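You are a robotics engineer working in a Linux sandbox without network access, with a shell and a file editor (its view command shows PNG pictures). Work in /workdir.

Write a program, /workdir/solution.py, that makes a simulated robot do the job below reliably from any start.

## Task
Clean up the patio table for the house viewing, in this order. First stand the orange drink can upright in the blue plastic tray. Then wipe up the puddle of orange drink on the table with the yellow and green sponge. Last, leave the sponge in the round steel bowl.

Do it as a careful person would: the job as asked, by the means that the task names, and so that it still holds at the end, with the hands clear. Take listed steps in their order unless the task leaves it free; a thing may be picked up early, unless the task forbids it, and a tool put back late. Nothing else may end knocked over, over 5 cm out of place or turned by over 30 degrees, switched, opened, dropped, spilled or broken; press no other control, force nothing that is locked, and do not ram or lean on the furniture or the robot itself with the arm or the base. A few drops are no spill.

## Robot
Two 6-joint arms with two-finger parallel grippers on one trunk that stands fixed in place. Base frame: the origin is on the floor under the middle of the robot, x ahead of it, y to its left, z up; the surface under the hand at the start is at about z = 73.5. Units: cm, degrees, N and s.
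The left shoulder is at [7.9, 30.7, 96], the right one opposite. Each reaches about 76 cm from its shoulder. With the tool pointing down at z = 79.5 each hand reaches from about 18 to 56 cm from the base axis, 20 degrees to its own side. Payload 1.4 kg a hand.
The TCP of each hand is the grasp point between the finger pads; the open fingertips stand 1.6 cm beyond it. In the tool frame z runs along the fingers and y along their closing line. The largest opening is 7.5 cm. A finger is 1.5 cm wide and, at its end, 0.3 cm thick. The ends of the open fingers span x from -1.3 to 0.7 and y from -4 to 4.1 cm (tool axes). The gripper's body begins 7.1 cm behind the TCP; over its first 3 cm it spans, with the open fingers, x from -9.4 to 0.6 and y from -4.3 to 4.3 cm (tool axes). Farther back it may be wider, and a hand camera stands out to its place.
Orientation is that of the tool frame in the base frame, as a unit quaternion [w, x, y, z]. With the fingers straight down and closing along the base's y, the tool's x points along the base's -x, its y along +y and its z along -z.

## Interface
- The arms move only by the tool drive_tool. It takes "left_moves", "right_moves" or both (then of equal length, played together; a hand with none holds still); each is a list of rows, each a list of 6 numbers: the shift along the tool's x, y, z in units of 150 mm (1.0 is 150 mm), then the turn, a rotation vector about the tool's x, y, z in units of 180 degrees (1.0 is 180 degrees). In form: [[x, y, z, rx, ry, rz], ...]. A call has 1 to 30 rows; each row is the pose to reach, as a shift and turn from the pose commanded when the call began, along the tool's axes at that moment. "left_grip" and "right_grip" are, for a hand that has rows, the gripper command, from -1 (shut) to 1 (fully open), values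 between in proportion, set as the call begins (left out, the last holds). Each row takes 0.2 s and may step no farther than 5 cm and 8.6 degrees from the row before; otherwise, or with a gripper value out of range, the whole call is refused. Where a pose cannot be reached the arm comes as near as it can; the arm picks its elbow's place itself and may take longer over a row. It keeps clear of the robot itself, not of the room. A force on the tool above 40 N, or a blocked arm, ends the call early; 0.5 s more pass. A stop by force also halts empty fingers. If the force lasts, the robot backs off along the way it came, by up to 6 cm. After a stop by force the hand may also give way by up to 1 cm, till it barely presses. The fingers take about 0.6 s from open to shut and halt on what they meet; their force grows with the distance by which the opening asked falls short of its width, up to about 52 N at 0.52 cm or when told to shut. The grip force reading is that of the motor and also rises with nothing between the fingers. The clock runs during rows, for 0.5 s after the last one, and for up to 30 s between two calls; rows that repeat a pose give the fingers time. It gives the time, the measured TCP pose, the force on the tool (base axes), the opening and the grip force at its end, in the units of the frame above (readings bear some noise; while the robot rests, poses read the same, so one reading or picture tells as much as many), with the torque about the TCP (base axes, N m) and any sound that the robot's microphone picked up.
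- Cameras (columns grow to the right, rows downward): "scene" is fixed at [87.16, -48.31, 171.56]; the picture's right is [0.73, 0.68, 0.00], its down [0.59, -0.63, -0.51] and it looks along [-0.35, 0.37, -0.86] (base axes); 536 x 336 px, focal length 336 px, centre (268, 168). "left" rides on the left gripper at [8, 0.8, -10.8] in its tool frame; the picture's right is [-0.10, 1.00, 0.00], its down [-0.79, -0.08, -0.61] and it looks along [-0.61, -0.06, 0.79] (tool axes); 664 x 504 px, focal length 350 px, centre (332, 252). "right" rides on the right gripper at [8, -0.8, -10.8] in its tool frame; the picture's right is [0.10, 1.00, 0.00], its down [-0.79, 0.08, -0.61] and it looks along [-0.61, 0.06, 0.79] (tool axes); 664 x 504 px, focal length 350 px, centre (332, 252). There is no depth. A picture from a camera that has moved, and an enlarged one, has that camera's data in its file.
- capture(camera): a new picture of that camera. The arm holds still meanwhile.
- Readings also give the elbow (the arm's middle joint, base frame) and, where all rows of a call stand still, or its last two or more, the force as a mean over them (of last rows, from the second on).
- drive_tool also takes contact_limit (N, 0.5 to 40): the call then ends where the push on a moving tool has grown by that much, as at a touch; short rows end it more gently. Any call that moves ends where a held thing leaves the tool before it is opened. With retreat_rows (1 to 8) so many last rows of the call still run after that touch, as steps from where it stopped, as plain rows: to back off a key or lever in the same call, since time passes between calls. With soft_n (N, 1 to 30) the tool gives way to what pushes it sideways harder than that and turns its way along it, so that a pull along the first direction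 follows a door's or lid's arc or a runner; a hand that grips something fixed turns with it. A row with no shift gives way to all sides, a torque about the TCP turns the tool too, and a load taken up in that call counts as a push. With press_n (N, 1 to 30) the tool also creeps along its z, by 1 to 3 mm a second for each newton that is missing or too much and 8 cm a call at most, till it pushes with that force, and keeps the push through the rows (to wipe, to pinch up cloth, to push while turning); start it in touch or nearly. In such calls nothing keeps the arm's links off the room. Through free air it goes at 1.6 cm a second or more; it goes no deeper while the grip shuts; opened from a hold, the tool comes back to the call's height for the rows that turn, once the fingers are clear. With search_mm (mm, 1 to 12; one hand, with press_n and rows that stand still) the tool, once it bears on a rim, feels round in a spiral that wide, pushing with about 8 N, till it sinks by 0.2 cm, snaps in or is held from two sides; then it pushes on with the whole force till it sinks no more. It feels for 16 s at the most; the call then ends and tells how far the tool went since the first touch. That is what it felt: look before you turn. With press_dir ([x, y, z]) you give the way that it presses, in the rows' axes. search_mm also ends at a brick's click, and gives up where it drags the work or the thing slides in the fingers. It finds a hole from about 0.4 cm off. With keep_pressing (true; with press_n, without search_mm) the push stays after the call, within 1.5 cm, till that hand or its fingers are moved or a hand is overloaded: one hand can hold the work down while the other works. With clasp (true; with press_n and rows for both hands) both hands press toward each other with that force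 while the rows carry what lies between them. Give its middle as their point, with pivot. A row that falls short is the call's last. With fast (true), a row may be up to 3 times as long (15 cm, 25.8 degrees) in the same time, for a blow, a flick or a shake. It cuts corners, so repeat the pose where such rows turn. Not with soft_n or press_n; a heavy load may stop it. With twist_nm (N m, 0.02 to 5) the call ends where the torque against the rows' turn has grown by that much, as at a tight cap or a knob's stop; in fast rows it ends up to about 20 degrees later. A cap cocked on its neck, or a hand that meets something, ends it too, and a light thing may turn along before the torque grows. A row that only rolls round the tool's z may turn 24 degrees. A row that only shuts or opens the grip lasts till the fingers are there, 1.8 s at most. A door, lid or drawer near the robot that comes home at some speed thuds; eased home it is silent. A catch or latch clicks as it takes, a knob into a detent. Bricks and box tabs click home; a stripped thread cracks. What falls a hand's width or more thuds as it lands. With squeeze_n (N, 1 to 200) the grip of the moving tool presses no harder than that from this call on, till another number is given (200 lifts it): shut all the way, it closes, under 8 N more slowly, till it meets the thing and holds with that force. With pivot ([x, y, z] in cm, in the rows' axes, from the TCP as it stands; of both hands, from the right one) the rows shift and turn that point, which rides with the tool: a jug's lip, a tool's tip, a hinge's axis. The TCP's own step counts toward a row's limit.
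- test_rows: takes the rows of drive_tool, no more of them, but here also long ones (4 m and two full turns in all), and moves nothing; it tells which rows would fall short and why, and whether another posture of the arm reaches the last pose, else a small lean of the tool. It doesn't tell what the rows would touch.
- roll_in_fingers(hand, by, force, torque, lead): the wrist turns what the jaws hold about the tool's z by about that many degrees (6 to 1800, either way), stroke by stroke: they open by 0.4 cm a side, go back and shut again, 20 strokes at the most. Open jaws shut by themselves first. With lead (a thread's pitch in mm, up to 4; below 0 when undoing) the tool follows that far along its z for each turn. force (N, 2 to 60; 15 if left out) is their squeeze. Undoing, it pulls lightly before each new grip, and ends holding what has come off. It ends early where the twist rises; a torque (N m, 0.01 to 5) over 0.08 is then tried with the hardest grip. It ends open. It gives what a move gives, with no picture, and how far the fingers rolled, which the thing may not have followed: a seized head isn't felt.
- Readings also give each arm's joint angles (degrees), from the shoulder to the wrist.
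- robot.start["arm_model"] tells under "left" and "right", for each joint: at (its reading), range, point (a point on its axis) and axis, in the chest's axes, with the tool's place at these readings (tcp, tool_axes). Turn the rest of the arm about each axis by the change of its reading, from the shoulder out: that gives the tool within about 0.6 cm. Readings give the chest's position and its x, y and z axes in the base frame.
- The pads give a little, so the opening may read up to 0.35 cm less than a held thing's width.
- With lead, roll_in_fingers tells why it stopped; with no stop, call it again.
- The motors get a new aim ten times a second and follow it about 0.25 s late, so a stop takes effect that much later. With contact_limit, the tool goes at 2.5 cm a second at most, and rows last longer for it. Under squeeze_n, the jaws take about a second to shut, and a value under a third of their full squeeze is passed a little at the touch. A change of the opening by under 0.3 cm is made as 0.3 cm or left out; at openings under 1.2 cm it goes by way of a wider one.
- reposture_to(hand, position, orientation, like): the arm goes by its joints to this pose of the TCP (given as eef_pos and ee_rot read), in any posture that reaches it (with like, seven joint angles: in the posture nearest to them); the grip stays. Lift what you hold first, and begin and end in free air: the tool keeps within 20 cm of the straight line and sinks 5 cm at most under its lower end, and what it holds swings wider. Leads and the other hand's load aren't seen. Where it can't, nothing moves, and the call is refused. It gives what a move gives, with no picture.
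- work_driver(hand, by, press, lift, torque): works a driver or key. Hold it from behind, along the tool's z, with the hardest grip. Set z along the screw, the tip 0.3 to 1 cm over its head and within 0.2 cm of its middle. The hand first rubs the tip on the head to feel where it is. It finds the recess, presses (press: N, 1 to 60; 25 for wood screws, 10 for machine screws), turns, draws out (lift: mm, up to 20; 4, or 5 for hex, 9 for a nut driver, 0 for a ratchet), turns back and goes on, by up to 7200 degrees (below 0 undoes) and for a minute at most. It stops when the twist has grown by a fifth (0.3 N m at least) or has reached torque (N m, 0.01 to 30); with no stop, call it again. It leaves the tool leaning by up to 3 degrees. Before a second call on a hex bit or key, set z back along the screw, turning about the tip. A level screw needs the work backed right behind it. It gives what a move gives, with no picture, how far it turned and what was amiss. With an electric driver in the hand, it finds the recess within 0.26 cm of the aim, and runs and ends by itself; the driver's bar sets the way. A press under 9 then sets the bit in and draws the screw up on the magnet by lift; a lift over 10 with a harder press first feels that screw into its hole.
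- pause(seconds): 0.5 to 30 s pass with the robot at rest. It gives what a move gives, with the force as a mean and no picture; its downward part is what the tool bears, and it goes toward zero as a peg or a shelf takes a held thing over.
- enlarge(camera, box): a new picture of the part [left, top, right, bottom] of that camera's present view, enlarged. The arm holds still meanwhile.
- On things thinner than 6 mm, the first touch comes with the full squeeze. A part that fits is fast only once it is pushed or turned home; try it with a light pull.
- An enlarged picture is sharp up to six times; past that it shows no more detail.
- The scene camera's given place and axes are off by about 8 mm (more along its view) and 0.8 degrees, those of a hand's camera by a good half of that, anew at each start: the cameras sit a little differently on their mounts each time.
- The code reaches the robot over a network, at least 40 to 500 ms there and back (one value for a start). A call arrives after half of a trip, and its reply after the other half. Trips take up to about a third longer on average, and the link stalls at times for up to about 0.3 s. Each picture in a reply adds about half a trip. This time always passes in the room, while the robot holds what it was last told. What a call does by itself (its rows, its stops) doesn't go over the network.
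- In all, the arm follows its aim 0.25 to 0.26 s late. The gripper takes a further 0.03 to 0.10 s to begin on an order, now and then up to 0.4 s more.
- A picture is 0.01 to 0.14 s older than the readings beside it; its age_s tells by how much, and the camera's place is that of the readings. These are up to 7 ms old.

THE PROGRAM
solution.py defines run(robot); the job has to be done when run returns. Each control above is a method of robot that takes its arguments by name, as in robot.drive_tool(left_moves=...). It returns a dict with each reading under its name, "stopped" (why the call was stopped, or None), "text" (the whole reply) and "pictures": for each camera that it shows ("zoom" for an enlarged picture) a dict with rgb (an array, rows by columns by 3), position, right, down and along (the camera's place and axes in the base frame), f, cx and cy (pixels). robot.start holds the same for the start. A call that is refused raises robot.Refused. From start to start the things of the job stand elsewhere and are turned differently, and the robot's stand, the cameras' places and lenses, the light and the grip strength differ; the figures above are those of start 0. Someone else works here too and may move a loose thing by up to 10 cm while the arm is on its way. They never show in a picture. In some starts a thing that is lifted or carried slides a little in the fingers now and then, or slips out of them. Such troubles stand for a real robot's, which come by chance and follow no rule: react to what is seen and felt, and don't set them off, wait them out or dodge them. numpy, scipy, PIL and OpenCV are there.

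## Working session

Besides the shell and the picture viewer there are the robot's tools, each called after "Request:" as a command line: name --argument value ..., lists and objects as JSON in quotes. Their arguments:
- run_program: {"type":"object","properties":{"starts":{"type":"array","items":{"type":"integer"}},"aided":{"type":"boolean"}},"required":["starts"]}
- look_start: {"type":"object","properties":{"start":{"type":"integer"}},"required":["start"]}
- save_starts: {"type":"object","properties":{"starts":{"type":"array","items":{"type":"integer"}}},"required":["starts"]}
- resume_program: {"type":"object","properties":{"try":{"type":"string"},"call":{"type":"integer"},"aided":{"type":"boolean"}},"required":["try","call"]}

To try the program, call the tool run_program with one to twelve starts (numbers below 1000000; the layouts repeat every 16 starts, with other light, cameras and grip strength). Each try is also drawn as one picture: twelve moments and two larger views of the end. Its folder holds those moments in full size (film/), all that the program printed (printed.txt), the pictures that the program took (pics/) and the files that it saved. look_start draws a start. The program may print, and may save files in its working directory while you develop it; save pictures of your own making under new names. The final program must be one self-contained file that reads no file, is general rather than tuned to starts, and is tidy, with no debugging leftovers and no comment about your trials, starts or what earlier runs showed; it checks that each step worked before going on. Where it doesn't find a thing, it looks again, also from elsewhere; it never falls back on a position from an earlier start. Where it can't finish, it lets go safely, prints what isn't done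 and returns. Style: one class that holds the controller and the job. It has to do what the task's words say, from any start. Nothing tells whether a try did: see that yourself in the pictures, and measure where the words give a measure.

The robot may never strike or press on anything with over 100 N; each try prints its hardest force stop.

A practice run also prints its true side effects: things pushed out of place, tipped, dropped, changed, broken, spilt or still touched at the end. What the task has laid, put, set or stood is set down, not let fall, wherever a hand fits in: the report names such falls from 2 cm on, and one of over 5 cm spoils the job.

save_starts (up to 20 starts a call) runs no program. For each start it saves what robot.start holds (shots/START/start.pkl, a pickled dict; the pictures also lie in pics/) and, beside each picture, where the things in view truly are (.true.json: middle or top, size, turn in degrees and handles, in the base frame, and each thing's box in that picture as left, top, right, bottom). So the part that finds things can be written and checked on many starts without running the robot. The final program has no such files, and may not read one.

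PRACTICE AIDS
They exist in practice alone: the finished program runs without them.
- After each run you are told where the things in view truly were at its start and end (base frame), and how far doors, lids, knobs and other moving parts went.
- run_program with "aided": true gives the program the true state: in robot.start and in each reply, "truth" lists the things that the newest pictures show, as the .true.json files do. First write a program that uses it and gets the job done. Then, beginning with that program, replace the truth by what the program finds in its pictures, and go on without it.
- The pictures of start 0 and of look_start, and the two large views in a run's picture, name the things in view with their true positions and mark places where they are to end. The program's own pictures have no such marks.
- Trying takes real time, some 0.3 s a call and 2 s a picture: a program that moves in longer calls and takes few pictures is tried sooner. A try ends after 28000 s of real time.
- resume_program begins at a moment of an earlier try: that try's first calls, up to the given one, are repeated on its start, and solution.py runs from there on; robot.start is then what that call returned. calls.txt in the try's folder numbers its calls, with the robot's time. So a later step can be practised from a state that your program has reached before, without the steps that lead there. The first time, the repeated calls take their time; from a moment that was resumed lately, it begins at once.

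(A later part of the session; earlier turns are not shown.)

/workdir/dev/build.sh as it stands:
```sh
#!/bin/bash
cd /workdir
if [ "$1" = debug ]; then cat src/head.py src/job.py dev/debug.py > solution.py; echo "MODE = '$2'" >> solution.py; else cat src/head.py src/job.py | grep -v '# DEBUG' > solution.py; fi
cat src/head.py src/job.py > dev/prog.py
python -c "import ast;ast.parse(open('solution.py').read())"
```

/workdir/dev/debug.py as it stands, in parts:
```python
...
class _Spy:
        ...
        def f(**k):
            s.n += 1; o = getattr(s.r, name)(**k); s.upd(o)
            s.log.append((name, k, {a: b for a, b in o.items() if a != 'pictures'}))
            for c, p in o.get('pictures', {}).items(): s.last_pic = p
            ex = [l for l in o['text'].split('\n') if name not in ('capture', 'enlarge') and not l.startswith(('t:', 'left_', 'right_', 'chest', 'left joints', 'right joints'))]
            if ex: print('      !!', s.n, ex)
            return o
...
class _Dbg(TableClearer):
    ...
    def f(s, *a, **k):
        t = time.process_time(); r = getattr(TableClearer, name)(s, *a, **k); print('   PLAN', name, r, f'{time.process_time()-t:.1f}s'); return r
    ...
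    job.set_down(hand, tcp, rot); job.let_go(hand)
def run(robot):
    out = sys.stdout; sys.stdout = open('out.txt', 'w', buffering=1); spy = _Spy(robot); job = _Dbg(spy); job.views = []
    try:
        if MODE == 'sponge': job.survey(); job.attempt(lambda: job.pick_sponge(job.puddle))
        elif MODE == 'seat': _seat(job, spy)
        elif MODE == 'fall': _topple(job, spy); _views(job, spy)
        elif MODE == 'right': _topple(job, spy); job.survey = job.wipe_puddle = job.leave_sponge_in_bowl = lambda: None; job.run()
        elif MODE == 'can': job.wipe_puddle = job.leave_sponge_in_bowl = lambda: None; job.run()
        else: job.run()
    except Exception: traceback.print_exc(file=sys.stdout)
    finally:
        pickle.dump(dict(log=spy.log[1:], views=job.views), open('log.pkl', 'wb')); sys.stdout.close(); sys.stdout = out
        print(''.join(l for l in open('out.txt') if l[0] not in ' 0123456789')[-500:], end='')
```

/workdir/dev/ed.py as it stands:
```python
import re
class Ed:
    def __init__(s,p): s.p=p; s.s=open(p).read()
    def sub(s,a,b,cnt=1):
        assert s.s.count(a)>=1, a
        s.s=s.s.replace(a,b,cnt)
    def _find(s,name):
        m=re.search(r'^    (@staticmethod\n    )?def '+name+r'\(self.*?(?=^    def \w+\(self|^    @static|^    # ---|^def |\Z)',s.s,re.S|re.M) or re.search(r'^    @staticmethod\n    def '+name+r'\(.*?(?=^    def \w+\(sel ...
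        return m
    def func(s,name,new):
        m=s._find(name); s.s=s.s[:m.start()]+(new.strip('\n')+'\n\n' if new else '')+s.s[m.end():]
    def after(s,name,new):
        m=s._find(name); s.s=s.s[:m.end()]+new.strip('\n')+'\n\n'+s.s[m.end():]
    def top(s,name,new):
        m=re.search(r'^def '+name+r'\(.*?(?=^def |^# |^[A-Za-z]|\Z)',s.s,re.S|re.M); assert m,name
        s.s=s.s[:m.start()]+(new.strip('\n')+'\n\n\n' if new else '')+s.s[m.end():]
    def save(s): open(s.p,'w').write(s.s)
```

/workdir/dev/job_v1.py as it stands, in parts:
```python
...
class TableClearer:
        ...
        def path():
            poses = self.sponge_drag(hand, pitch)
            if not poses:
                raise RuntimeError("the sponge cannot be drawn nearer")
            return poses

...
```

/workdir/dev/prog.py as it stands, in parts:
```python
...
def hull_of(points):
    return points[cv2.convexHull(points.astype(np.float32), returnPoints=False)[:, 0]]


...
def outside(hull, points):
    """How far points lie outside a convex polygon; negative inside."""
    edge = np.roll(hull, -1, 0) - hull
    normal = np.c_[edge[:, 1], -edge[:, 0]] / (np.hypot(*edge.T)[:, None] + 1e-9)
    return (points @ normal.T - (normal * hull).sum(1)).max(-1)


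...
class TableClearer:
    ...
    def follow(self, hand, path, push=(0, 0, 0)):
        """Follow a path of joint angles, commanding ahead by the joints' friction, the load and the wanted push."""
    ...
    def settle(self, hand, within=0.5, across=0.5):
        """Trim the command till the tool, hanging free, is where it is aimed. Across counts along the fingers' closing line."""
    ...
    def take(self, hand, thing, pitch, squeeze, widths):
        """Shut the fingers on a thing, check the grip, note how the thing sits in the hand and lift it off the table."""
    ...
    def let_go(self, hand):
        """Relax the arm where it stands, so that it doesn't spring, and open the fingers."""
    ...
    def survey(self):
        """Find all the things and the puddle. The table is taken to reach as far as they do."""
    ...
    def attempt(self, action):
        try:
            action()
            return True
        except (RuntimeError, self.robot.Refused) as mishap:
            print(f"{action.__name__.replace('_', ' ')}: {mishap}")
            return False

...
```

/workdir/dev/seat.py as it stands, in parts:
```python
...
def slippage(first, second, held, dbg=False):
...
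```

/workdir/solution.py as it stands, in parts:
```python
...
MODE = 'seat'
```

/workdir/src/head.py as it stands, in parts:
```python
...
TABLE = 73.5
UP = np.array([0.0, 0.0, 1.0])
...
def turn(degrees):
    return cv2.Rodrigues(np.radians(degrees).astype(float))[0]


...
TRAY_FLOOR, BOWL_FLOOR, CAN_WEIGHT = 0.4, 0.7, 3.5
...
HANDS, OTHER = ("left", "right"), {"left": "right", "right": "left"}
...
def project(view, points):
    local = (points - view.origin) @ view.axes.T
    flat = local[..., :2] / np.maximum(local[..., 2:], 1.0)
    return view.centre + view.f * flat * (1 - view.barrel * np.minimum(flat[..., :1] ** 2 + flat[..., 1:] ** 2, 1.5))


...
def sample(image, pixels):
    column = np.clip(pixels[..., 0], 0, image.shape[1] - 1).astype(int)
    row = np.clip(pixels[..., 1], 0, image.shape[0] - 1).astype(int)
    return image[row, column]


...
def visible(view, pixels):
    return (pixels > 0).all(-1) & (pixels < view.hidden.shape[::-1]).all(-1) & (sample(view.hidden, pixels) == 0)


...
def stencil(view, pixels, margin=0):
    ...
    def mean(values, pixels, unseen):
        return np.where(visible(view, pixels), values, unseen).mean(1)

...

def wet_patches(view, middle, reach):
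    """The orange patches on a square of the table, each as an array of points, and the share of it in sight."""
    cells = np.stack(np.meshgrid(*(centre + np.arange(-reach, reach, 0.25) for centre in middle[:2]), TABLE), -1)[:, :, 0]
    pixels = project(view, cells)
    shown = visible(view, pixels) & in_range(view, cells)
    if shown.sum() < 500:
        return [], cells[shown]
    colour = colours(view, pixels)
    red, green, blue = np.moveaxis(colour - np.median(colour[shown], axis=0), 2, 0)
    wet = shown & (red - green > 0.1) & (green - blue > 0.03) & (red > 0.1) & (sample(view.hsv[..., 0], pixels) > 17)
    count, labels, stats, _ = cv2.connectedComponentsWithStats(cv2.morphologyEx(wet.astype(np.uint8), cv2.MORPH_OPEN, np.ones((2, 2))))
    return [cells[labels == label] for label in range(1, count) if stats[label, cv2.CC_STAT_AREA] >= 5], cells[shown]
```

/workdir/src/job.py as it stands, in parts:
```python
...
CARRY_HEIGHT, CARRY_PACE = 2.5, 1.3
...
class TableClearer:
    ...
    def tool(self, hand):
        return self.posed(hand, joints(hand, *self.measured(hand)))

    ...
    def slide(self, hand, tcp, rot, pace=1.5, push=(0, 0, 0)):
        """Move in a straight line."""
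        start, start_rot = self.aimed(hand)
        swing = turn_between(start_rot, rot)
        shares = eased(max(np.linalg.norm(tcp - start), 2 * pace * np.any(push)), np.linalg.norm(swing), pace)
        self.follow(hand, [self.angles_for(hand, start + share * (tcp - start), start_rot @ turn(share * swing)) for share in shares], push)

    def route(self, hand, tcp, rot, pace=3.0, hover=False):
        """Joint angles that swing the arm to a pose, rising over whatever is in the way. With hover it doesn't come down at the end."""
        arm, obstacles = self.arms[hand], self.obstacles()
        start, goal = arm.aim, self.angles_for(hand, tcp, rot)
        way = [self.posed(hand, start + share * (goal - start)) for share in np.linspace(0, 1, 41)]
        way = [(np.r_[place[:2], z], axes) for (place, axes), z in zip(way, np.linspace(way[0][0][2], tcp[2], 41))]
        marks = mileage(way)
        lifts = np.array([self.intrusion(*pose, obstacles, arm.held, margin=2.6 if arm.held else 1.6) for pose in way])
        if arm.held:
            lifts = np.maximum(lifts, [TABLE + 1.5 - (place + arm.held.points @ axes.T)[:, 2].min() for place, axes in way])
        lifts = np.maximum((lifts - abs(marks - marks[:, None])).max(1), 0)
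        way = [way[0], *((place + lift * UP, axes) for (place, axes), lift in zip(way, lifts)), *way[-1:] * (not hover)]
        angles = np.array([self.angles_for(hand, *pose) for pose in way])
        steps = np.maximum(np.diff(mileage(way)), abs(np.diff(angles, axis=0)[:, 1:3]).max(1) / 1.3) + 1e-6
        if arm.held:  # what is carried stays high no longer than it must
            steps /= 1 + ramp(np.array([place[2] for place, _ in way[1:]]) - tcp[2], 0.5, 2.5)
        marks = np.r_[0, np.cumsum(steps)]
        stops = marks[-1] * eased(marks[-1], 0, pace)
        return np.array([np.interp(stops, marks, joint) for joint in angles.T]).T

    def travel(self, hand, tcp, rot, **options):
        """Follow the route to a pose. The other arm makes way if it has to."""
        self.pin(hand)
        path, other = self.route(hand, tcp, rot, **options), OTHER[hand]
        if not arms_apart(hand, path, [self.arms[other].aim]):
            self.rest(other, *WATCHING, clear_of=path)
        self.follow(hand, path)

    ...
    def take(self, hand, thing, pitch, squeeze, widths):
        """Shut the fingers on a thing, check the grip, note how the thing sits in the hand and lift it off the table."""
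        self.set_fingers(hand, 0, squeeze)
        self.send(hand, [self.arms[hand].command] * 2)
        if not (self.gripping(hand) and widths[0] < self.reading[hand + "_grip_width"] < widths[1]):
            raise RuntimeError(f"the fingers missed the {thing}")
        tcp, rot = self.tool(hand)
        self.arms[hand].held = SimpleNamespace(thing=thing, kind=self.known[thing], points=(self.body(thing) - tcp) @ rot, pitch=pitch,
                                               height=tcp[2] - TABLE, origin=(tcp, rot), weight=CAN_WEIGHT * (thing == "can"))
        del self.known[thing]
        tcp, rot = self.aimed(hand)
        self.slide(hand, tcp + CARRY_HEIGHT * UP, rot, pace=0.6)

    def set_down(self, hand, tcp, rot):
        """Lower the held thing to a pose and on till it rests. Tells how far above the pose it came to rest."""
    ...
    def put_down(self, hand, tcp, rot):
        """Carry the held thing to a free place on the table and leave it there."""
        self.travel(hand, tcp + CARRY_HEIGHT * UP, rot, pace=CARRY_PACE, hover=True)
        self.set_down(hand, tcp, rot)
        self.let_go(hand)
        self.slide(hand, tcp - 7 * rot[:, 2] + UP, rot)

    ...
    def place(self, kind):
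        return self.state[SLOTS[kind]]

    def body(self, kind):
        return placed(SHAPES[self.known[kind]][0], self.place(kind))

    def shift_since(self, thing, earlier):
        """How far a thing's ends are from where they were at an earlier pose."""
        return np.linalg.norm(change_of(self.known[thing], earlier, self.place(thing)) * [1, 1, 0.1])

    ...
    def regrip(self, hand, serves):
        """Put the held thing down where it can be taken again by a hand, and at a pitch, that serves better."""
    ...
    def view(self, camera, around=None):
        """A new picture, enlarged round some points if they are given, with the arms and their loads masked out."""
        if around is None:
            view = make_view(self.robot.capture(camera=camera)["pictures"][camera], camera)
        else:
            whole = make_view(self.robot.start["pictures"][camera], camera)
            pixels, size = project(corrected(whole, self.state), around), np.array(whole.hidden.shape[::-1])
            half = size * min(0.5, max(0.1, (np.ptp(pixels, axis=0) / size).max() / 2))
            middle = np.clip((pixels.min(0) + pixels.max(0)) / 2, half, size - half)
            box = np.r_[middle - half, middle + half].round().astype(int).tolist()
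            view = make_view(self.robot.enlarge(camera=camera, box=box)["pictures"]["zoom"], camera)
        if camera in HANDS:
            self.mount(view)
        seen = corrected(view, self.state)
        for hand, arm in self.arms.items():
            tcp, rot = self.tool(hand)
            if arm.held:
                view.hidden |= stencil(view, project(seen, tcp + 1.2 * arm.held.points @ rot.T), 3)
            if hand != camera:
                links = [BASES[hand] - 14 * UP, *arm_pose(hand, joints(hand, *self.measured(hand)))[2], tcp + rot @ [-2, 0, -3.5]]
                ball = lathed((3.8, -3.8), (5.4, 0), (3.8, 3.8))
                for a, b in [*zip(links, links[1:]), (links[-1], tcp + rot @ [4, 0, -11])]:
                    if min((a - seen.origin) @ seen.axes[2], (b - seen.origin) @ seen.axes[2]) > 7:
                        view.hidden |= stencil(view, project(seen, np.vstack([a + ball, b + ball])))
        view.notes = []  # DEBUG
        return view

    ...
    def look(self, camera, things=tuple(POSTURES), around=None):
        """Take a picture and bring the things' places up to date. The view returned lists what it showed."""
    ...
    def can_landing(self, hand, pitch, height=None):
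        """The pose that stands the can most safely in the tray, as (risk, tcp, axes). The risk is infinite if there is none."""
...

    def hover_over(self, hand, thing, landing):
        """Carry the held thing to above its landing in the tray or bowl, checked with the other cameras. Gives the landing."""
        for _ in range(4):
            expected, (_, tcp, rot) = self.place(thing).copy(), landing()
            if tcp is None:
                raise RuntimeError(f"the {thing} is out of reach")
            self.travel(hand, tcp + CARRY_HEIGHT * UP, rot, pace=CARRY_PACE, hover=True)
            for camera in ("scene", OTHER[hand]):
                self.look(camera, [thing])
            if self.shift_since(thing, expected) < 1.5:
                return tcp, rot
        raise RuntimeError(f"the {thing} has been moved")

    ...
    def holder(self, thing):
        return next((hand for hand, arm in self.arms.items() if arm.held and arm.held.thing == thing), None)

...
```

```bash
cd /workdir/dev; python - <<'E'
from ed import Ed
h=Ed('../src/head.py')
h.sub('''def wet_patches(view, middle, reach):''','''def slippage(first, second, body, down):
    """The drop and the tilt of a held can that best match its label in two views from its hand. Body and down are in tool axes."""
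    foot, shoulder, neck = body.reshape(3, -1, 3)
    facing = ((shoulder.mean(0) - shoulder) @ ((first.origin - first.pivot) @ first.frame)).argsort()[:9]
    skin = np.vstack([np.linspace(foot, shoulder, 45, endpoint=False), np.linspace(shoulder, neck, 9)])[:, facing]

    def pattern(view, points):
        pixels = project(view, view.pivot + points @ view.frame.T)
        shown = visible(view, pixels)[..., None]
        return np.diff(sample(cv2.GaussianBlur(view.log, (0, 0), 3), pixels), axis=1) * (shown[:, 1:] & shown[:, :-1])

    guesses = list(itertools.product(np.arange(0, 4.5, 0.1), (0, 4, -4, 8, -8, 12, -12)))
    after = pattern(second, np.array([(skin + drop * down) @ turn([0, tilt, 0]) for drop, tilt in guesses]))
    return guesses[((pattern(first, skin[None]) * after).sum((1, 2, 3)) / np.sqrt((after ** 2).sum((1, 2, 3)) + 1e-9)).argmax()]


def wet_patches(view, middle, reach):''')
h.save()
j=Ed('../src/job.py')
j.sub('''    def route(self, hand, tcp, rot, pace=3.0, hover=False):
        """Joint angles that swing the arm to a pose, rising over whatever is in the way. With hover it doesn't come down at the end."""''',
'''    def route(self, hand, tcp, rot, pace=3.0, until="there"):
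        """Joint angles that swing the arm to a pose, rising over whatever is in the way.

        It goes until it is "there", or only until it is "above" the pose, or only until it would have to "rise".
        """''')
j.sub('''        way = [way[0], *((place + lift * UP, axes) for (place, axes), lift in zip(way, lifts)), *way[-1:] * (not hover)]
''','''        if until == "rise":
            lifts = lifts[:max(1, np.argmax(np.r_[lifts, np.inf] > 0.3))]
        way = [way[0], *((place + lift * UP, axes) for (place, axes), lift in zip(way, lifts)), *way[-1:] * (until == "there")]
''')
j.sub('''        tcp, rot = self.tool(hand)
        self.arms[hand].held = SimpleNamespace(thing=thing, kind=self.known[thing], points=(self.body(thing) - tcp) @ rot, pitch=pitch,
                                               height=tcp[2] - TABLE, origin=(tcp, rot), weight=CAN_WEIGHT * (thing == "can"))
''','''        tcp, rot = self.tool(hand)
        self.arms[hand].held = SimpleNamespace(
            thing=thing, kind=self.known[thing], points=(self.body(thing) - tcp) @ rot, pitch=pitch, height=tcp[2] - TABLE,
            origin=(tcp, rot), weight=CAN_WEIGHT * (thing == "can"), view=self.view(hand) if thing == "can" else None)
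''')
j.sub('''        self.travel(hand, tcp + CARRY_HEIGHT * UP, rot, pace=CARRY_PACE, hover=True)
        self.set_down(hand, tcp, rot)''','''        tcp = np.r_[tcp[:2], TABLE + self.arms[hand].held.height]
        self.travel(hand, tcp + CARRY_HEIGHT * UP, rot, pace=CARRY_PACE, until="above")
        self.set_down(hand, tcp, rot)''')
j.sub('''            if arm.held:
                view.hidden |= stencil(view, project(seen, tcp + 1.2 * arm.held.points @ rot.T), 3)
            if hand != camera:
''','''            if hand != camera:
                if arm.held:
                    view.hidden |= stencil(view, project(seen, tcp + 1.2 * arm.held.points @ rot.T), 3)
''')
j.func('hover_over','''
    def check_seat(self, hand):
        """If the can has slid in the fingers, take it anew; where it can't be put down for that, allow for the slide."""
        held = self.arms[hand].held
        down = -held.origin[1][2]
        drop, tilt = slippage(held.view, self.view(hand), held.points, down)
        print('      SEAT', round(drop, 1), tilt)  # DEBUG
        if drop + abs(tilt) / 12 > 1:
            risk = self.can_landing(hand, held.pitch, held.height)[0]
            held.points, held.height, held.view = held.points + drop * down, held.height + drop, self.view(hand)
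            self.regrip(hand, lambda taker, pitch: self.can_landing(taker, pitch)[0] < risk + 1)

    def hover_over(self, hand, thing, landing):
        """Carry the held thing to above its landing in the tray or bowl, checked with the other cameras. Gives the landing."""
        def carry(until):
            risk, tcp, rot = landing()
            if risk == math.inf:
                raise RuntimeError(f"the {thing} is out of reach")
            self.travel(hand, tcp + CARRY_HEIGHT * UP, rot, pace=CARRY_PACE, until=until)
            return tcp, rot

        for _ in range(4):
            if self.holder("can"):
                carry(until="rise")
                self.check_seat(hand)
                self.look("scene", [thing])
            expected, pose = self.place(thing).copy(), carry(until="above")
            for camera in ("scene", OTHER[hand]):
                self.look(camera, [thing])
            if self.shift_since(thing, expected) < 1.5:
                return pose
        raise RuntimeError(f"the {thing} has been moved")
''')
j.save()
E
grep -n "hover=" ../src/*.py *.py | grep -v "_v1\|prog\|baseline"; cat fake.py | head -70
```

```text
# kinematic dry run of the whole logic on perturbed / random layouts: fake.py N mode
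from plan import *
from multiprocessing import Pool
import io,contextlib,traceback,pickle,os
START=load(0)
class Fake(TableClearer):
    def __init__(s,L,puddle,moves,rng):
        super().__init__(SimpleNamespace(start=START,Refused=ValueError,reposture_to=lambda **k:s.reading,pause=lambda **k:s.reading))
        s.reading={k:v for k,v in START.items() if k!='pictures'};s.T={k:v.copy() for k,v in L.items()};s.P=puddle;s.moves=moves;s.log=[];s.calls=0;s.rows=0;s.post={k:k for k in L};s.inhand={};s.wetleft=puddle
    def send(s,hand,poses,**o):
        s.calls+=1;s.rows+=len(poses);s.arms[hand].command=poses[-1];a=s.arms[hand]
        t,r,_=arm_pose(hand,a.aim);q=Rotation.from_matrix(r).as_quat();s.reading[hand+'_eef_pos']=t;s.reading[hand+'_ee_rot']=np.roll(q,1)
        if hand+'_grip' in o:
            w=(o[hand+'_grip']+1)*3.75;near=[k for k in ('can','sponge') if np.linalg.norm(s.T[k][:2]-t[:2])<(1.5 if s.post[k]!='fallen can' else 5)]
            if w==0 and near: s.reading[hand+'_grip_width']={'can':6.4,'sponge':5}[near[0]];s.reading[hand+'_grasp_force']=5;s.inhand[hand]=near[0]
            else:
                if hand in s.inhand: k=s.inhand.pop(hand);s.T[k]=s.place(k).copy();s.post[k]=s.known.get(k,k)
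                s.reading[hand+'_grip_width']=w;s.reading[hand+'_grasp_force']=0
    def follow(s,hand,path,push=(0,0,0)):
        a=s.arms[hand];who='/'.join(f.name for f in traceback.extract_stack()[-5:-1])
        path=np.array(path);over=np.maximum(path-JOINT_LIMITS[1],JOINT_LIMITS[0]-path).max(0)
        if over.max()>0: s.log.append(f'limit q{over.argmax()+1} {over.max():.0f} {who}')
        if not 'route' in who and len(path)>1 and abs(np.diff(np.vstack([a.aim,path]),axis=0)).max()>25: s.log.append(f'jump {who}')
        mine=np.vstack([skeleton(hand,q) for q in path]);d=cKDTree(mine).query(skeleton(OTHER[hand],s.arms[OTHER[hand]].aim))[0].min()
        if d<14: s.log.append(f'arms {d:.0f} {who}')
        if min(np.linalg.norm((t+r@BODY_BALLS[-1,:3]-BASES[hand])[:2]) for t,r,_ in (arm_pose(hand,q) for q in path))<9.5: s.log.append(f'body {who}')
        super().follow(hand,path,push)
    def set_down(s,hand,tcp,rot): s.slide(hand,tcp,rot);return 0
    def look(s,camera,things=tuple(POSTURES),around=None):
        v=SimpleNamespace(found=set())
        for k in things:
            if not s.holder(k): s.state[SLOTS[k]]=s.T[k];s.known[k]=s.post[k];v.found.add(k)
        s.doubted-=v.found;return v
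    def approach(s,hand,thing,*a):
        if thing in s.moves: s.T[thing]=s.moves.pop(thing)
        return super().approach(hand,thing,*a)
    def drag_sponge(s,hand,pitch): super().drag_sponge(hand,pitch);s.T['sponge']=s.place('sponge').copy()
    def note_puddle(s,view): s.puddle=s.wet=s.P
    def wipe(s,hand,spots):
        if not super().wipe(hand,spots): return False
        _,rot,st=s.strokes(hand,s.arms[hand].held.pitch,spots);f=np.cross(rot[:,1],UP);w=s.wetleft
        for a,b in st:
            v=(w-a)@rot[:,1];w=w[~((abs((w-a)@f)<4.3)&(v>-2.4)&(v<np.linalg.norm(b-a)+2.4))]
        s.wetleft=w;return True
    def remains(s,hand): s.rest(OTHER[hand],*WATCHING);s.step_aside(hand,s.puddle);return s.wetleft
    def sponge_is_in_bowl(s,hand): s.inspect(hand,s.place('bowl'),5,4,22);return np.linalg.norm((s.T['sponge']-s.T['bowl'])[:2])<4
def base(s):
    f=f'/tmp/lay{s}.pkl'
    if not os.path.exists(f):
        for q in (s+16,s):
            j=job_for(q);v=j.look('scene');L={k:v for k,v in layout(s).items() if k in POSTURES}
            for k in POSTURES: j.state[SLOTS[k]]=L[k];j.known[k]=k
            j.doubted=set();j.note_puddle(v)
            if j.puddle is not None: break
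        pickle.dump((L,j.puddle),open(f,'wb'))
    return pickle.load(open(f,'rb'))
def ok(L,P,k,pose):
    b=placed(SHAPES[k][0],pose)[:,:2];r=min(np.hypot(*(pose[:2]-c[:2])) for c in BASES.values())
    return b[:,0].min()>26 and r<{'can':70,'sponge':71,'tray':78,'bowl':62}[k] and all(outside(hull_of(placed(SHAPES[o][0],L[o])[:,:2]),b).min()>1 and outside(hull_of(b),L[o][:2])>0 for o in L if o!=k) and outside(hull_of(b),P[:,:2]).min()>0
def one(a):
    s,i,mode=a;rng=np.random.default_rng([s,i]);L,P=base(s);moves={}
    if mode=='shuffle':
        P=P+np.r_[rng.uniform(-6,4),rng.uniform(-15,15),0]
        for _ in range(2):
          for k in L:
            for _ in range(200):
                p=L[k]+np.r_[rng.uniform(-9,9),rng.uniform(-15,15),rng.uniform(-90,90)]
                if ok(L,P,k,p): L[k]=p;break
    else:
        for k in ('can','sponge'):
```

```bash
cd /workdir; python - <<'E'
p='/workdir/dev/debug.py'; s=open(p).read()
s=s.replace("def run(robot):\n    out = sys.stdout", '''def _dropper(job, spy, relift):
    travel = job.travel; rng = np.random.default_rng(int(abs(spy.start['left_eef_pos'][0]) * 1000)); todo = [1]
    def hooked(hand, tcp, rot, **k):
        if not (todo and job.holder('can') and k.get('until') == 'above' and any(f.name == 'hover_over' for f in traceback.extract_stack())): return travel(hand, tcp, rot, **k)
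        todo.pop(); path = job.route(hand, tcp, rot, **k); share = 1 if relift else rng.uniform(0.2, 0.85); n = max(1, int(share * len(path))); job.follow(hand, path[:n])
        t = job.tool(hand)[0]; print('DROP at', round(share, 2), t, 'gap to rim', outside(hull_of(job.body('tray')[:, :2]), t[:2]).round(1), 'foot', (t[2] - TABLE - job.arms[hand].held.height).round(1))
        job.reading = spy.drive_tool(**{hand + '_moves': [[0] * 6] * 3, hand + '_grip': 6.9 / 3.75 - 1})
        if relift:
            held = job.arms[hand].held; job.let_go(hand); job.reading = spy.pause(seconds=2); job.look('scene'); print('TRUTH', spy.truth['can'])
            t = np.r_[spy.truth['can'][:2], tcp[2] - CARRY_HEIGHT]; job.slide(hand, t + 6 * UP, rot); job.settle(hand, 0.5, 0.2); job.slide(hand, t, rot, pace=0.8); job.settle(hand)
            job.take(hand, 'can', held.pitch, 35, (5.7, 7)); job.set_down(hand, t, rot); job.let_go(hand); job.slide(hand, t - 7 * rot[:, 2] + UP, rot); raise KeyError
        job.reading = spy.pause(seconds=0.5); raise RuntimeError('dropped')
    job.travel = hooked
def run(robot):
    out = sys.stdout''')
s=s.replace("        elif MODE == 'fall':", """        elif MODE in ('drop', 'relift'):
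            _dropper(job, spy, MODE == 'relift'); job.wipe_puddle = job.leave_sponge_in_bowl = lambda: None; job.run()
        elif MODE == 'dropsee':
            _dropper(job, spy, False); job.survey()
            for _ in range(4):
                job.attempt(job.stand_can_in_tray); job.attempt(job.recover)
                if 'DROP' in open('out.txt').read(): break
            print('TRUTH', spy.truth['can'], job.known.get('can'), job.place('can'), job.doubted)
        elif MODE == 'fall':""")
open(p,'w').write(s)
E
dev/build.sh debug relift
```

```text
(no output)
```

Request:
run_program --starts '[5,22]' --aided true

```text
start 5: the program ran to its end; ended at 84 s after 46 calls; force stops 0; side effects: sponge was laid on the spill, not wiped over it; picture: runs/027_start5/film.png
truly, at the start (base frame, cm): drink can middle [42.3, 29.8, 79.3], turned -179.0 degrees; blue plastic tray middle [65.8, 34.2, 76.2], turned 5.0 degrees; sponge middle [67.7, 1.9, 75.1]; dog bowl middle [56.5, -10.1, 76.2], turned -133.0 degrees; drink can ring pull middle [42.4, 29.2, 84.9], turned to -0.0 degrees (shut 0.0, open 100.0)
truly, at the end (base frame, cm): drink can middle [65.1, 34.9, 79.6], turned -174.0 degrees; blue plastic tray middle [65.8, 34.2, 76.2], turned 5.0 degrees; sponge middle [67.7, 1.9, 75.1]; dog bowl middle [56.5, -10.1, 76.2], turned -133.0 degrees; drink can ring pull middle [65.2, 34.4, 85.3], turned to -0.0 degrees (shut 0.0, open 100.0); salt shaker middle [84.8, 42.4, 77.9], turned -135.0 degrees
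truly, parts that move: drink can ring pull turns from 0 (shut) to 100 (open) degrees: -0 at the start, -0 to -0 on the way, -0 at the end
DROP at 1 [65.5 34.  88.9] gap to rim -8.0 foot 7.6
TRUTH [  65.2   34.3 -175.    79.6    0. ]
Traceback (most recent call last):
KeyError

start 22: the program ran to its end; ended at 82 s after 46 calls; force stops 0; side effects: cold can tipped; cold can was dropped, not set down; sponge was laid on the spill, not wiped over it; drink can was let fall 5 cm into its place; picture: runs/027_start22/film.png
truly, at the start (base frame, cm): drink can middle [51.4, 4.1, 79.3], turned -105.0 degrees; blue plastic tray middle [66.5, 16.6, 76.2], turned 95.0 degrees; sponge middle [53.6, -25.8, 75.1]; dog bowl middle [37.0, -26.0, 76.2], turned 180.0 degrees; drink can ring pull middle [52.0, 3.9, 84.9], turned to -0.0 degrees (shut 0.0, open 100.0)
truly, at the end (base frame, cm): drink can middle [60.2, 17.1, 79.6], turned -94.0 degrees; blue plastic tray middle [63.3, 16.4, 76.2], turned 92.0 degrees; sponge middle [53.6, -25.8, 75.1]; dog bowl middle [37.0, -26.0, 76.2], turned 180.0 degrees; drink can ring pull middle [56.5, 18.0, 83.9], turned to -0.0 degrees (shut 0.0, open 100.0); salt shaker middle [90.0, -5.0, 77.9], turned 180.0 degrees
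truly, parts that move: drink can ring pull turns from 0 (shut) to 100 (open) degrees: -0 at the start, -0 to -0 on the way, -0 at the end
DROP at 1 [67.3 16.6 88.9] gap to rim -8.0 foot 7.5
TRUTH [ 60.4  16.8 -90.   79.8  44. ]
Traceback (most recent call last):
KeyError
```

```bash
cd /workdir
dev/build.sh debug dropsee
```

```text
(no output)
```

Request:
run_program --starts '[0,1,3,6,7,8,9,11,13,15]' --aided true

```text
start 0: the program ran to its end; ended at 129 s after 65 calls; force stops 0; side effects: cold can tipped; cold can was dropped, not set down; sponge was laid on the spill, not wiped over it; drink can was let fall 6 cm into its place; picture: runs/028_start0/film.png
truly, at the start (base frame, cm): drink can middle [62.2, 8.8, 79.3], turned 50.0 degrees; blue plastic tray middle [80.5, -25.0, 76.2], turned -132.0 degrees; sponge middle [47.9, -29.6, 75.1]; dog bowl middle [35.6, -10.4, 76.2], turned -129.0 degrees
truly, at the end (base frame, cm): drink can middle [68.4, -10.5, 76.8], turned 93.0 degrees; blue plastic tray middle [80.5, -25.0, 76.2], turned -132.0 degrees; sponge middle [47.9, -29.6, 75.1]; dog bowl middle [35.6, -10.4, 76.2], turned -129.0 degrees; drink can ring pull middle [62.7, -10.2, 76.6], turned to -0.0 degrees (shut 0.0, open 100.0)
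truly, parts that move: drink can ring pull turns from 0 (shut) to 100 (open) degrees: -0 at the start, -0 to -0 on the way, -0 at the end
stand can in tray: the right arm stopped: stopped in row 9 (right hand): the held thing left the tool; the commanded pose is now the measured one
DROP at 0.31 [ 74.7 -10.3  86.3] gap to rim 6.0 foot 4.9
stand can in tray: dropped
TRUTH [ 68.4 -10.5  93.   76.8  90. ] fallen can [ 68.4 -10.3 183.6] set()

start 1: the program ran to its end; ended at 83 s after 40 calls; force stops 0; side effects: sponge was laid on the spill, not wiped over it; picture: runs/028_start1/film.png
truly, at the start (base frame, cm): drink can middle [55.4, 5.9, 79.3], turned 35.0 degrees; blue plastic tray middle [75.1, 10.4, 76.2], turned 113.0 degrees; sponge middle [62.6, -23.8, 75.1]; dog bowl middle [42.0, -26.0, 76.2], turned 180.0 degrees; drink can ring pull middle [55.1, 6.3, 84.9], turned to -0.0 degrees (shut 0.0, open 100.0)
truly, at the end (base frame, cm): drink can middle [60.7, 6.6, 79.3], turned 38.0 degrees; blue plastic tray middle [75.1, 10.4, 76.2], turned 113.0 degrees; sponge middle [62.6, -23.8, 75.1]; dog bowl middle [42.0, -26.0, 76.2], turned 180.0 degrees; drink can ring pull middle [60.4, 7.0, 84.9], turned to -0.0 degrees (shut 0.0, open 100.0)
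truly, parts that move: drink can ring pull turns from 0 (shut) to 100 (open) degrees: -0 at the start, -0 to -0 on the way, -0 at the end
DROP at 0.33 [62.3  6.3 86.6] gap to rim 6.1 foot 5.3
stand can in tray: dropped
TRUTH [60.7  6.6 38.  79.3  0. ] can [ 61.8   6.6 -25.7] set()

start 3: the program ran to its end; ended at 75 s after 39 calls; force stops 0; side effects: cold can tipped; cold can was dropped, not set down; sponge was laid on the spill, not wiped over it; drink can was let fall 5 cm into its place; picture: runs/028_start3/film.png
truly, at the start (base frame, cm): drink can middle [51.2, 0.8, 79.3], turned 4.0 degrees; blue plastic tray middle [82.6, -24.2, 76.2], turned -40.0 degrees; sponge middle [55.6, -36.8, 75.1]; dog bowl middle [36.1, -11.7, 76.2], turned 54.0 degrees; drink can ring pull middle [51.2, 1.4, 84.9], turned to -0.0 degrees (shut 0.0, open 100.0)
truly, at the end (base frame, cm): drink can middle [68.8, -14.4, 76.8], turned -23.0 degrees; blue plastic tray middle [82.6, -24.2, 76.2], turned -40.0 degrees; sponge middle [55.6, -36.8, 75.1]; dog bowl middle [36.1, -11.7, 76.2], turned 54.0 degrees; drink can ring pull middle [66.8, -19.7, 77.3], turned to -0.0 degrees (shut 0.0, open 100.0)
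truly, parts that move: drink can ring pull turns from 0 (shut) to 100 (open) degrees: -0 at the start, -0 to -0 on the way, -0 at the end
DROP at 0.64 [70.8 -9.6 85.8] gap to rim 7.6 foot 4.4
stand can in tray: dropped
TRUTH [ 68.8 -14.4 -23.   76.8  90. ] fallen can [ 69.  -14.5 425.4] set()

start 6: the program ran to its end; ended at 74 s after 38 calls; force stops 0; side effects: cold can tipped; cold can was dropped, not set down; sponge was laid on the spill, not wiped over it; drink can was let fall 6 cm into its place; picture: runs/028_start6/film.png
truly, at the start (base frame, cm): drink can middle [51.4, 4.1, 79.3], turned -105.0 degrees; blue plastic tray middle [66.5, 16.6, 76.2], turned 95.0 degrees; sponge middle [53.6, -25.8, 75.1]; dog bowl middle [37.0, -26.0, 76.2], turned 180.0 degrees; drink can ring pull middle [52.0, 3.9, 84.9], turned to -0.0 degrees (shut 0.0, open 100.0)
truly, at the end (base frame, cm): drink can middle [70.2, 10.8, 77.2], turned -85.0 degrees; blue plastic tray middle [68.3, 16.5, 76.2], turned 101.0 degrees; sponge middle [53.6, -25.8, 75.1]; dog bowl middle [37.0, -26.0, 76.2], turned 180.0 degrees
truly, parts that move: drink can ring pull turns from 0 (shut) to 100 (open) degrees: -0 at the start, -0 to -0 on the way, -0 at the end
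DROP at 0.6 [62.6 10.9 89. ] gap to rim -2.5 foot 7.5
stand can in tray: dropped
TRUTH [ 70.2  10.8 -85.   77.2  90. ] fallen can [72.9  8.7  9. ] set()

start 7: the program ran to its end; ended at 126 s after 68 calls; force stops 0; side effects: cold can tipped; cold can was dropped, not set down; sponge was laid on the spill, not wiped over it; picture: runs/028_start7/film.png
truly, at the start (base frame, cm): drink can middle [37.3, 31.5, 79.3], turned -43.0 degrees; blue plastic tray middle [57.6, 55.5, 76.2], turned 61.0 degrees; sponge middle [74.4, 26.6, 75.1]; dog bowl middle [47.9, 5.2, 76.2], turned 54.0 degrees; drink can ring pull middle [37.7, 31.9, 84.9], turned to -0.0 degrees (shut 0.0, open 100.0)
truly, at the end (base frame, cm): drink can middle [37.5, 38.9, 76.8], turned -15.0 degrees; blue plastic tray middle [57.8, 56.0, 76.2], turned 61.0 degrees; sponge middle [74.4, 26.6, 75.1]; dog bowl middle [47.9, 5.2, 76.2], turned 54.0 degrees; drink can ring pull middle [36.5, 33.3, 76.8], turned to -0.0 degrees (shut 0.0, open 100.0)
truly, parts that move: drink can ring pull turns from 0 (shut) to 100 (open) degrees: -0 at the start, -0 to -0 on the way, -0 at the end
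stand can in tray: the left arm stopped: stopped in row 17 (left hand): the held thing left the tool; the commanded pose is now the measured one
DROP at 0.49 [52.7 44.8 88.6] gap to rim 0.7 foot 7.4
stand can in tray: dropped
TRUTH [ 37.5  38.9 -15.   76.8  90. ] can [53.3 44.9 17.4] {'can'}

start 8: the program ran to its end; ended at 76 s after 39 calls; force stops 0; side effects: cold can was dropped, not set down; sponge was laid on the spill, not wiped over it; drink can was let fall 7 cm into its place; picture: runs/028_start8/film.png
truly, at the start (base frame, cm): drink can middle [49.5, 12.1, 79.3], turned -89.0 degrees; blue plastic tray middle [75.7, 8.2, 76.2], turned 143.0 degrees; sponge middle [68.0, -31.7, 75.1]; dog bowl middle [41.4, -26.8, 76.2], turned 177.0 degrees; drink can ring pull middle [50.1, 12.1, 84.9], turned to -0.0 degrees (shut 0.0, open 100.0)
truly, at the end (base frame, cm): drink can middle [71.6, 8.8, 79.6], turned -87.0 degrees; blue plastic tray middle [75.7, 8.2, 76.2], turned 143.0 degrees; sponge middle [68.0, -31.7, 75.1]; dog bowl middle [41.4, -26.8, 76.2], turned 177.0 degrees; drink can ring pull middle [72.1, 8.8, 85.3], turned to -0.0 degrees (shut 0.0, open 100.0)
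truly, parts that move: drink can ring pull turns from 0 (shut) to 100 (open) degrees: -0 at the start, -0 to -0 on the way, -0 at the end
DROP at 0.73 [71.   9.3 88.8] gap to rim -6.1 foot 7.7
stand can in tray: dropped
TRUTH [ 71.6   8.8 -87.   79.6   0. ] can [ 71.6   9.7 -32.9] set()

start 9: the program ran to its end; ended at 68 s after 39 calls; force stops 0; side effects: cold can tipped; cold can was dropped, not set down; sponge was laid on the spill, not wiped over it; drink can was let fall 7 cm into its place; picture: runs/028_start9/film.png
truly, at the start (base frame, cm): drink can middle [47.8, 15.2, 79.3], turned 11.0 degrees; blue plastic tray middle [68.2, 9.9, 76.2], turned 69.0 degrees; sponge middle [63.7, -14.7, 75.1]; dog bowl middle [37.0, -26.0, 76.2], turned 180.0 degrees; drink can ring pull middle [47.7, 15.7, 84.9], turned to -0.0 degrees (shut 0.0, open 100.0)
truly, at the end (base frame, cm): drink can middle [68.2, 10.4, 77.2], turned -110.0 degrees; blue plastic tray middle [67.3, 10.3, 76.2], turned 70.0 degrees; sponge middle [63.7, -14.7, 75.1]; dog bowl middle [37.0, -26.0, 76.2], turned 180.0 degrees
truly, parts that move: drink can ring pull turns from 0 (shut) to 100 (open) degrees: -0 at the start, -0 to -0 on the way, -0 at the end
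DROP at 0.64 [62.4 11.2 88.7] gap to rim -3.0 foot 7.4
stand can in tray: dropped
TRUTH [  68.2   10.4 -110.    77.2   90. ] fallen can [ 67.4  10.5 338.4] set()

start 11: the program ran to its end; ended at 69 s after 39 calls; force stops 0; side effects: cold can was dropped, not set down; sponge was laid on the spill, not wiped over it; drink can was let fall 7 cm into its place; picture: runs/028_start11/film.png
truly, at the start (base frame, cm): drink can middle [51.7, 2.8, 79.3], turned 58.0 degrees; blue plastic tray middle [71.5, 5.8, 76.2], turned 135.0 degrees; sponge middle [55.5, -35.4, 75.1]; dog bowl middle [37.0, -31.0, 76.2], turned 180.0 degrees; drink can ring pull middle [51.2, 3.1, 84.9], turned to -0.0 degrees (shut 0.0, open 100.0)
truly, at the end (base frame, cm): drink can middle [57.2, 3.1, 79.3], turned 61.0 degrees; blue plastic tray middle [71.5, 5.8, 76.2], turned 135.0 degrees; sponge middle [55.5, -35.4, 75.1]; dog bowl middle [37.0, -31.0, 76.2], turned 180.0 degrees; drink can ring pull middle [56.7, 3.4, 84.9], turned to -0.0 degrees (shut 0.0, open 100.0)
truly, parts that move: drink can ring pull turns from 0 (shut) to 100 (open) degrees: -0 at the start, -0 to -0 on the way, -0 at the end
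DROP at 0.44 [58.1  3.3 88.9] gap to rim 3.5 foot 7.5
stand can in tray: dropped
TRUTH [57.2  3.1 61.  79.3  0. ] can [ 57.8   3.2 -11. ] set()

start 13: the program ran to its end; ended at 80 s after 40 calls; force stops 0; side effects: cold can tipped; cold can was dropped, not set down; sponge was laid on the spill, not wiped over it; drink can was let fall 10 cm into its place; picture: runs/028_start13/film.png
truly, at the start (base frame, cm): drink can middle [47.5, 14.8, 79.3], turned 58.0 degrees; blue plastic tray middle [75.1, -0.1, 76.2], turned -115.0 degrees; sponge middle [58.9, -22.8, 75.1]; dog bowl middle [42.0, -31.0, 76.2], turned 180.0 degrees; drink can ring pull middle [47.0, 15.1, 84.9], turned to -0.0 degrees (shut 0.0, open 100.0)
truly, at the end (base frame, cm): drink can middle [59.2, -4.3, 76.8], turned -30.0 degrees; blue plastic tray middle [75.1, -0.1, 76.2], turned -115.0 degrees; sponge middle [58.9, -22.8, 75.1]; dog bowl middle [42.0, -31.0, 76.2], turned 180.0 degrees; drink can ring pull middle [55.9, -9.0, 77.0], turned to -0.0 degrees (shut 0.0, open 100.0)
truly, parts that move: drink can ring pull turns from 0 (shut) to 100 (open) degrees: -0 at the start, -0 to -0 on the way, -0 at the end
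DROP at 0.53 [65.2  5.7 89.4] gap to rim 2.6 foot 8.0
stand can in tray: dropped
TRUTH [ 59.2  -4.3 -30.   76.8  90. ] can [65.9  6.2 30.8] {'can'}

start 15: the program ran to its end; ended at 74 s after 42 calls; force stops 0; side effects: sponge was laid on the spill, not wiped over it; drink can was let fall 4 cm into its place; picture: runs/028_start15/film.png
truly, at the start (base frame, cm): drink can middle [37.7, 35.0, 79.3], turned 144.0 degrees; blue plastic tray middle [53.8, 49.6, 76.2], turned 58.0 degrees; sponge middle [72.3, 12.7, 75.1]; dog bowl middle [46.0, 2.5, 76.2], turned -42.0 degrees; drink can ring pull middle [37.4, 34.5, 84.9], turned to -0.0 degrees (shut 0.0, open 100.0)
truly, at the end (base frame, cm): drink can middle [51.2, 47.0, 79.6], turned 156.0 degrees; blue plastic tray middle [53.8, 49.6, 76.2], turned 59.0 degrees; sponge middle [72.3, 12.7, 75.1]; dog bowl middle [46.0, 2.5, 76.2], turned -42.0 degrees; drink can ring pull middle [50.9, 46.5, 85.3], turned to -0.0 degrees (shut 0.0, open 100.0)
truly, parts that move: drink can ring pull turns from 0 (shut) to 100 (open) degrees: -0 at the start, -0 to -0 on the way, -0 at the end
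DROP at 0.8 [53.2 47.  88.6] gap to rim -7.8 foot 7.3
stand can in tray: dropped
TRUTH [ 51.2  47.  156.   79.6   0. ] can [52.5 47.7 46.1] set()
```

```bash
cd /workdir
dev/build.sh debug
```

```text
(no output)
```

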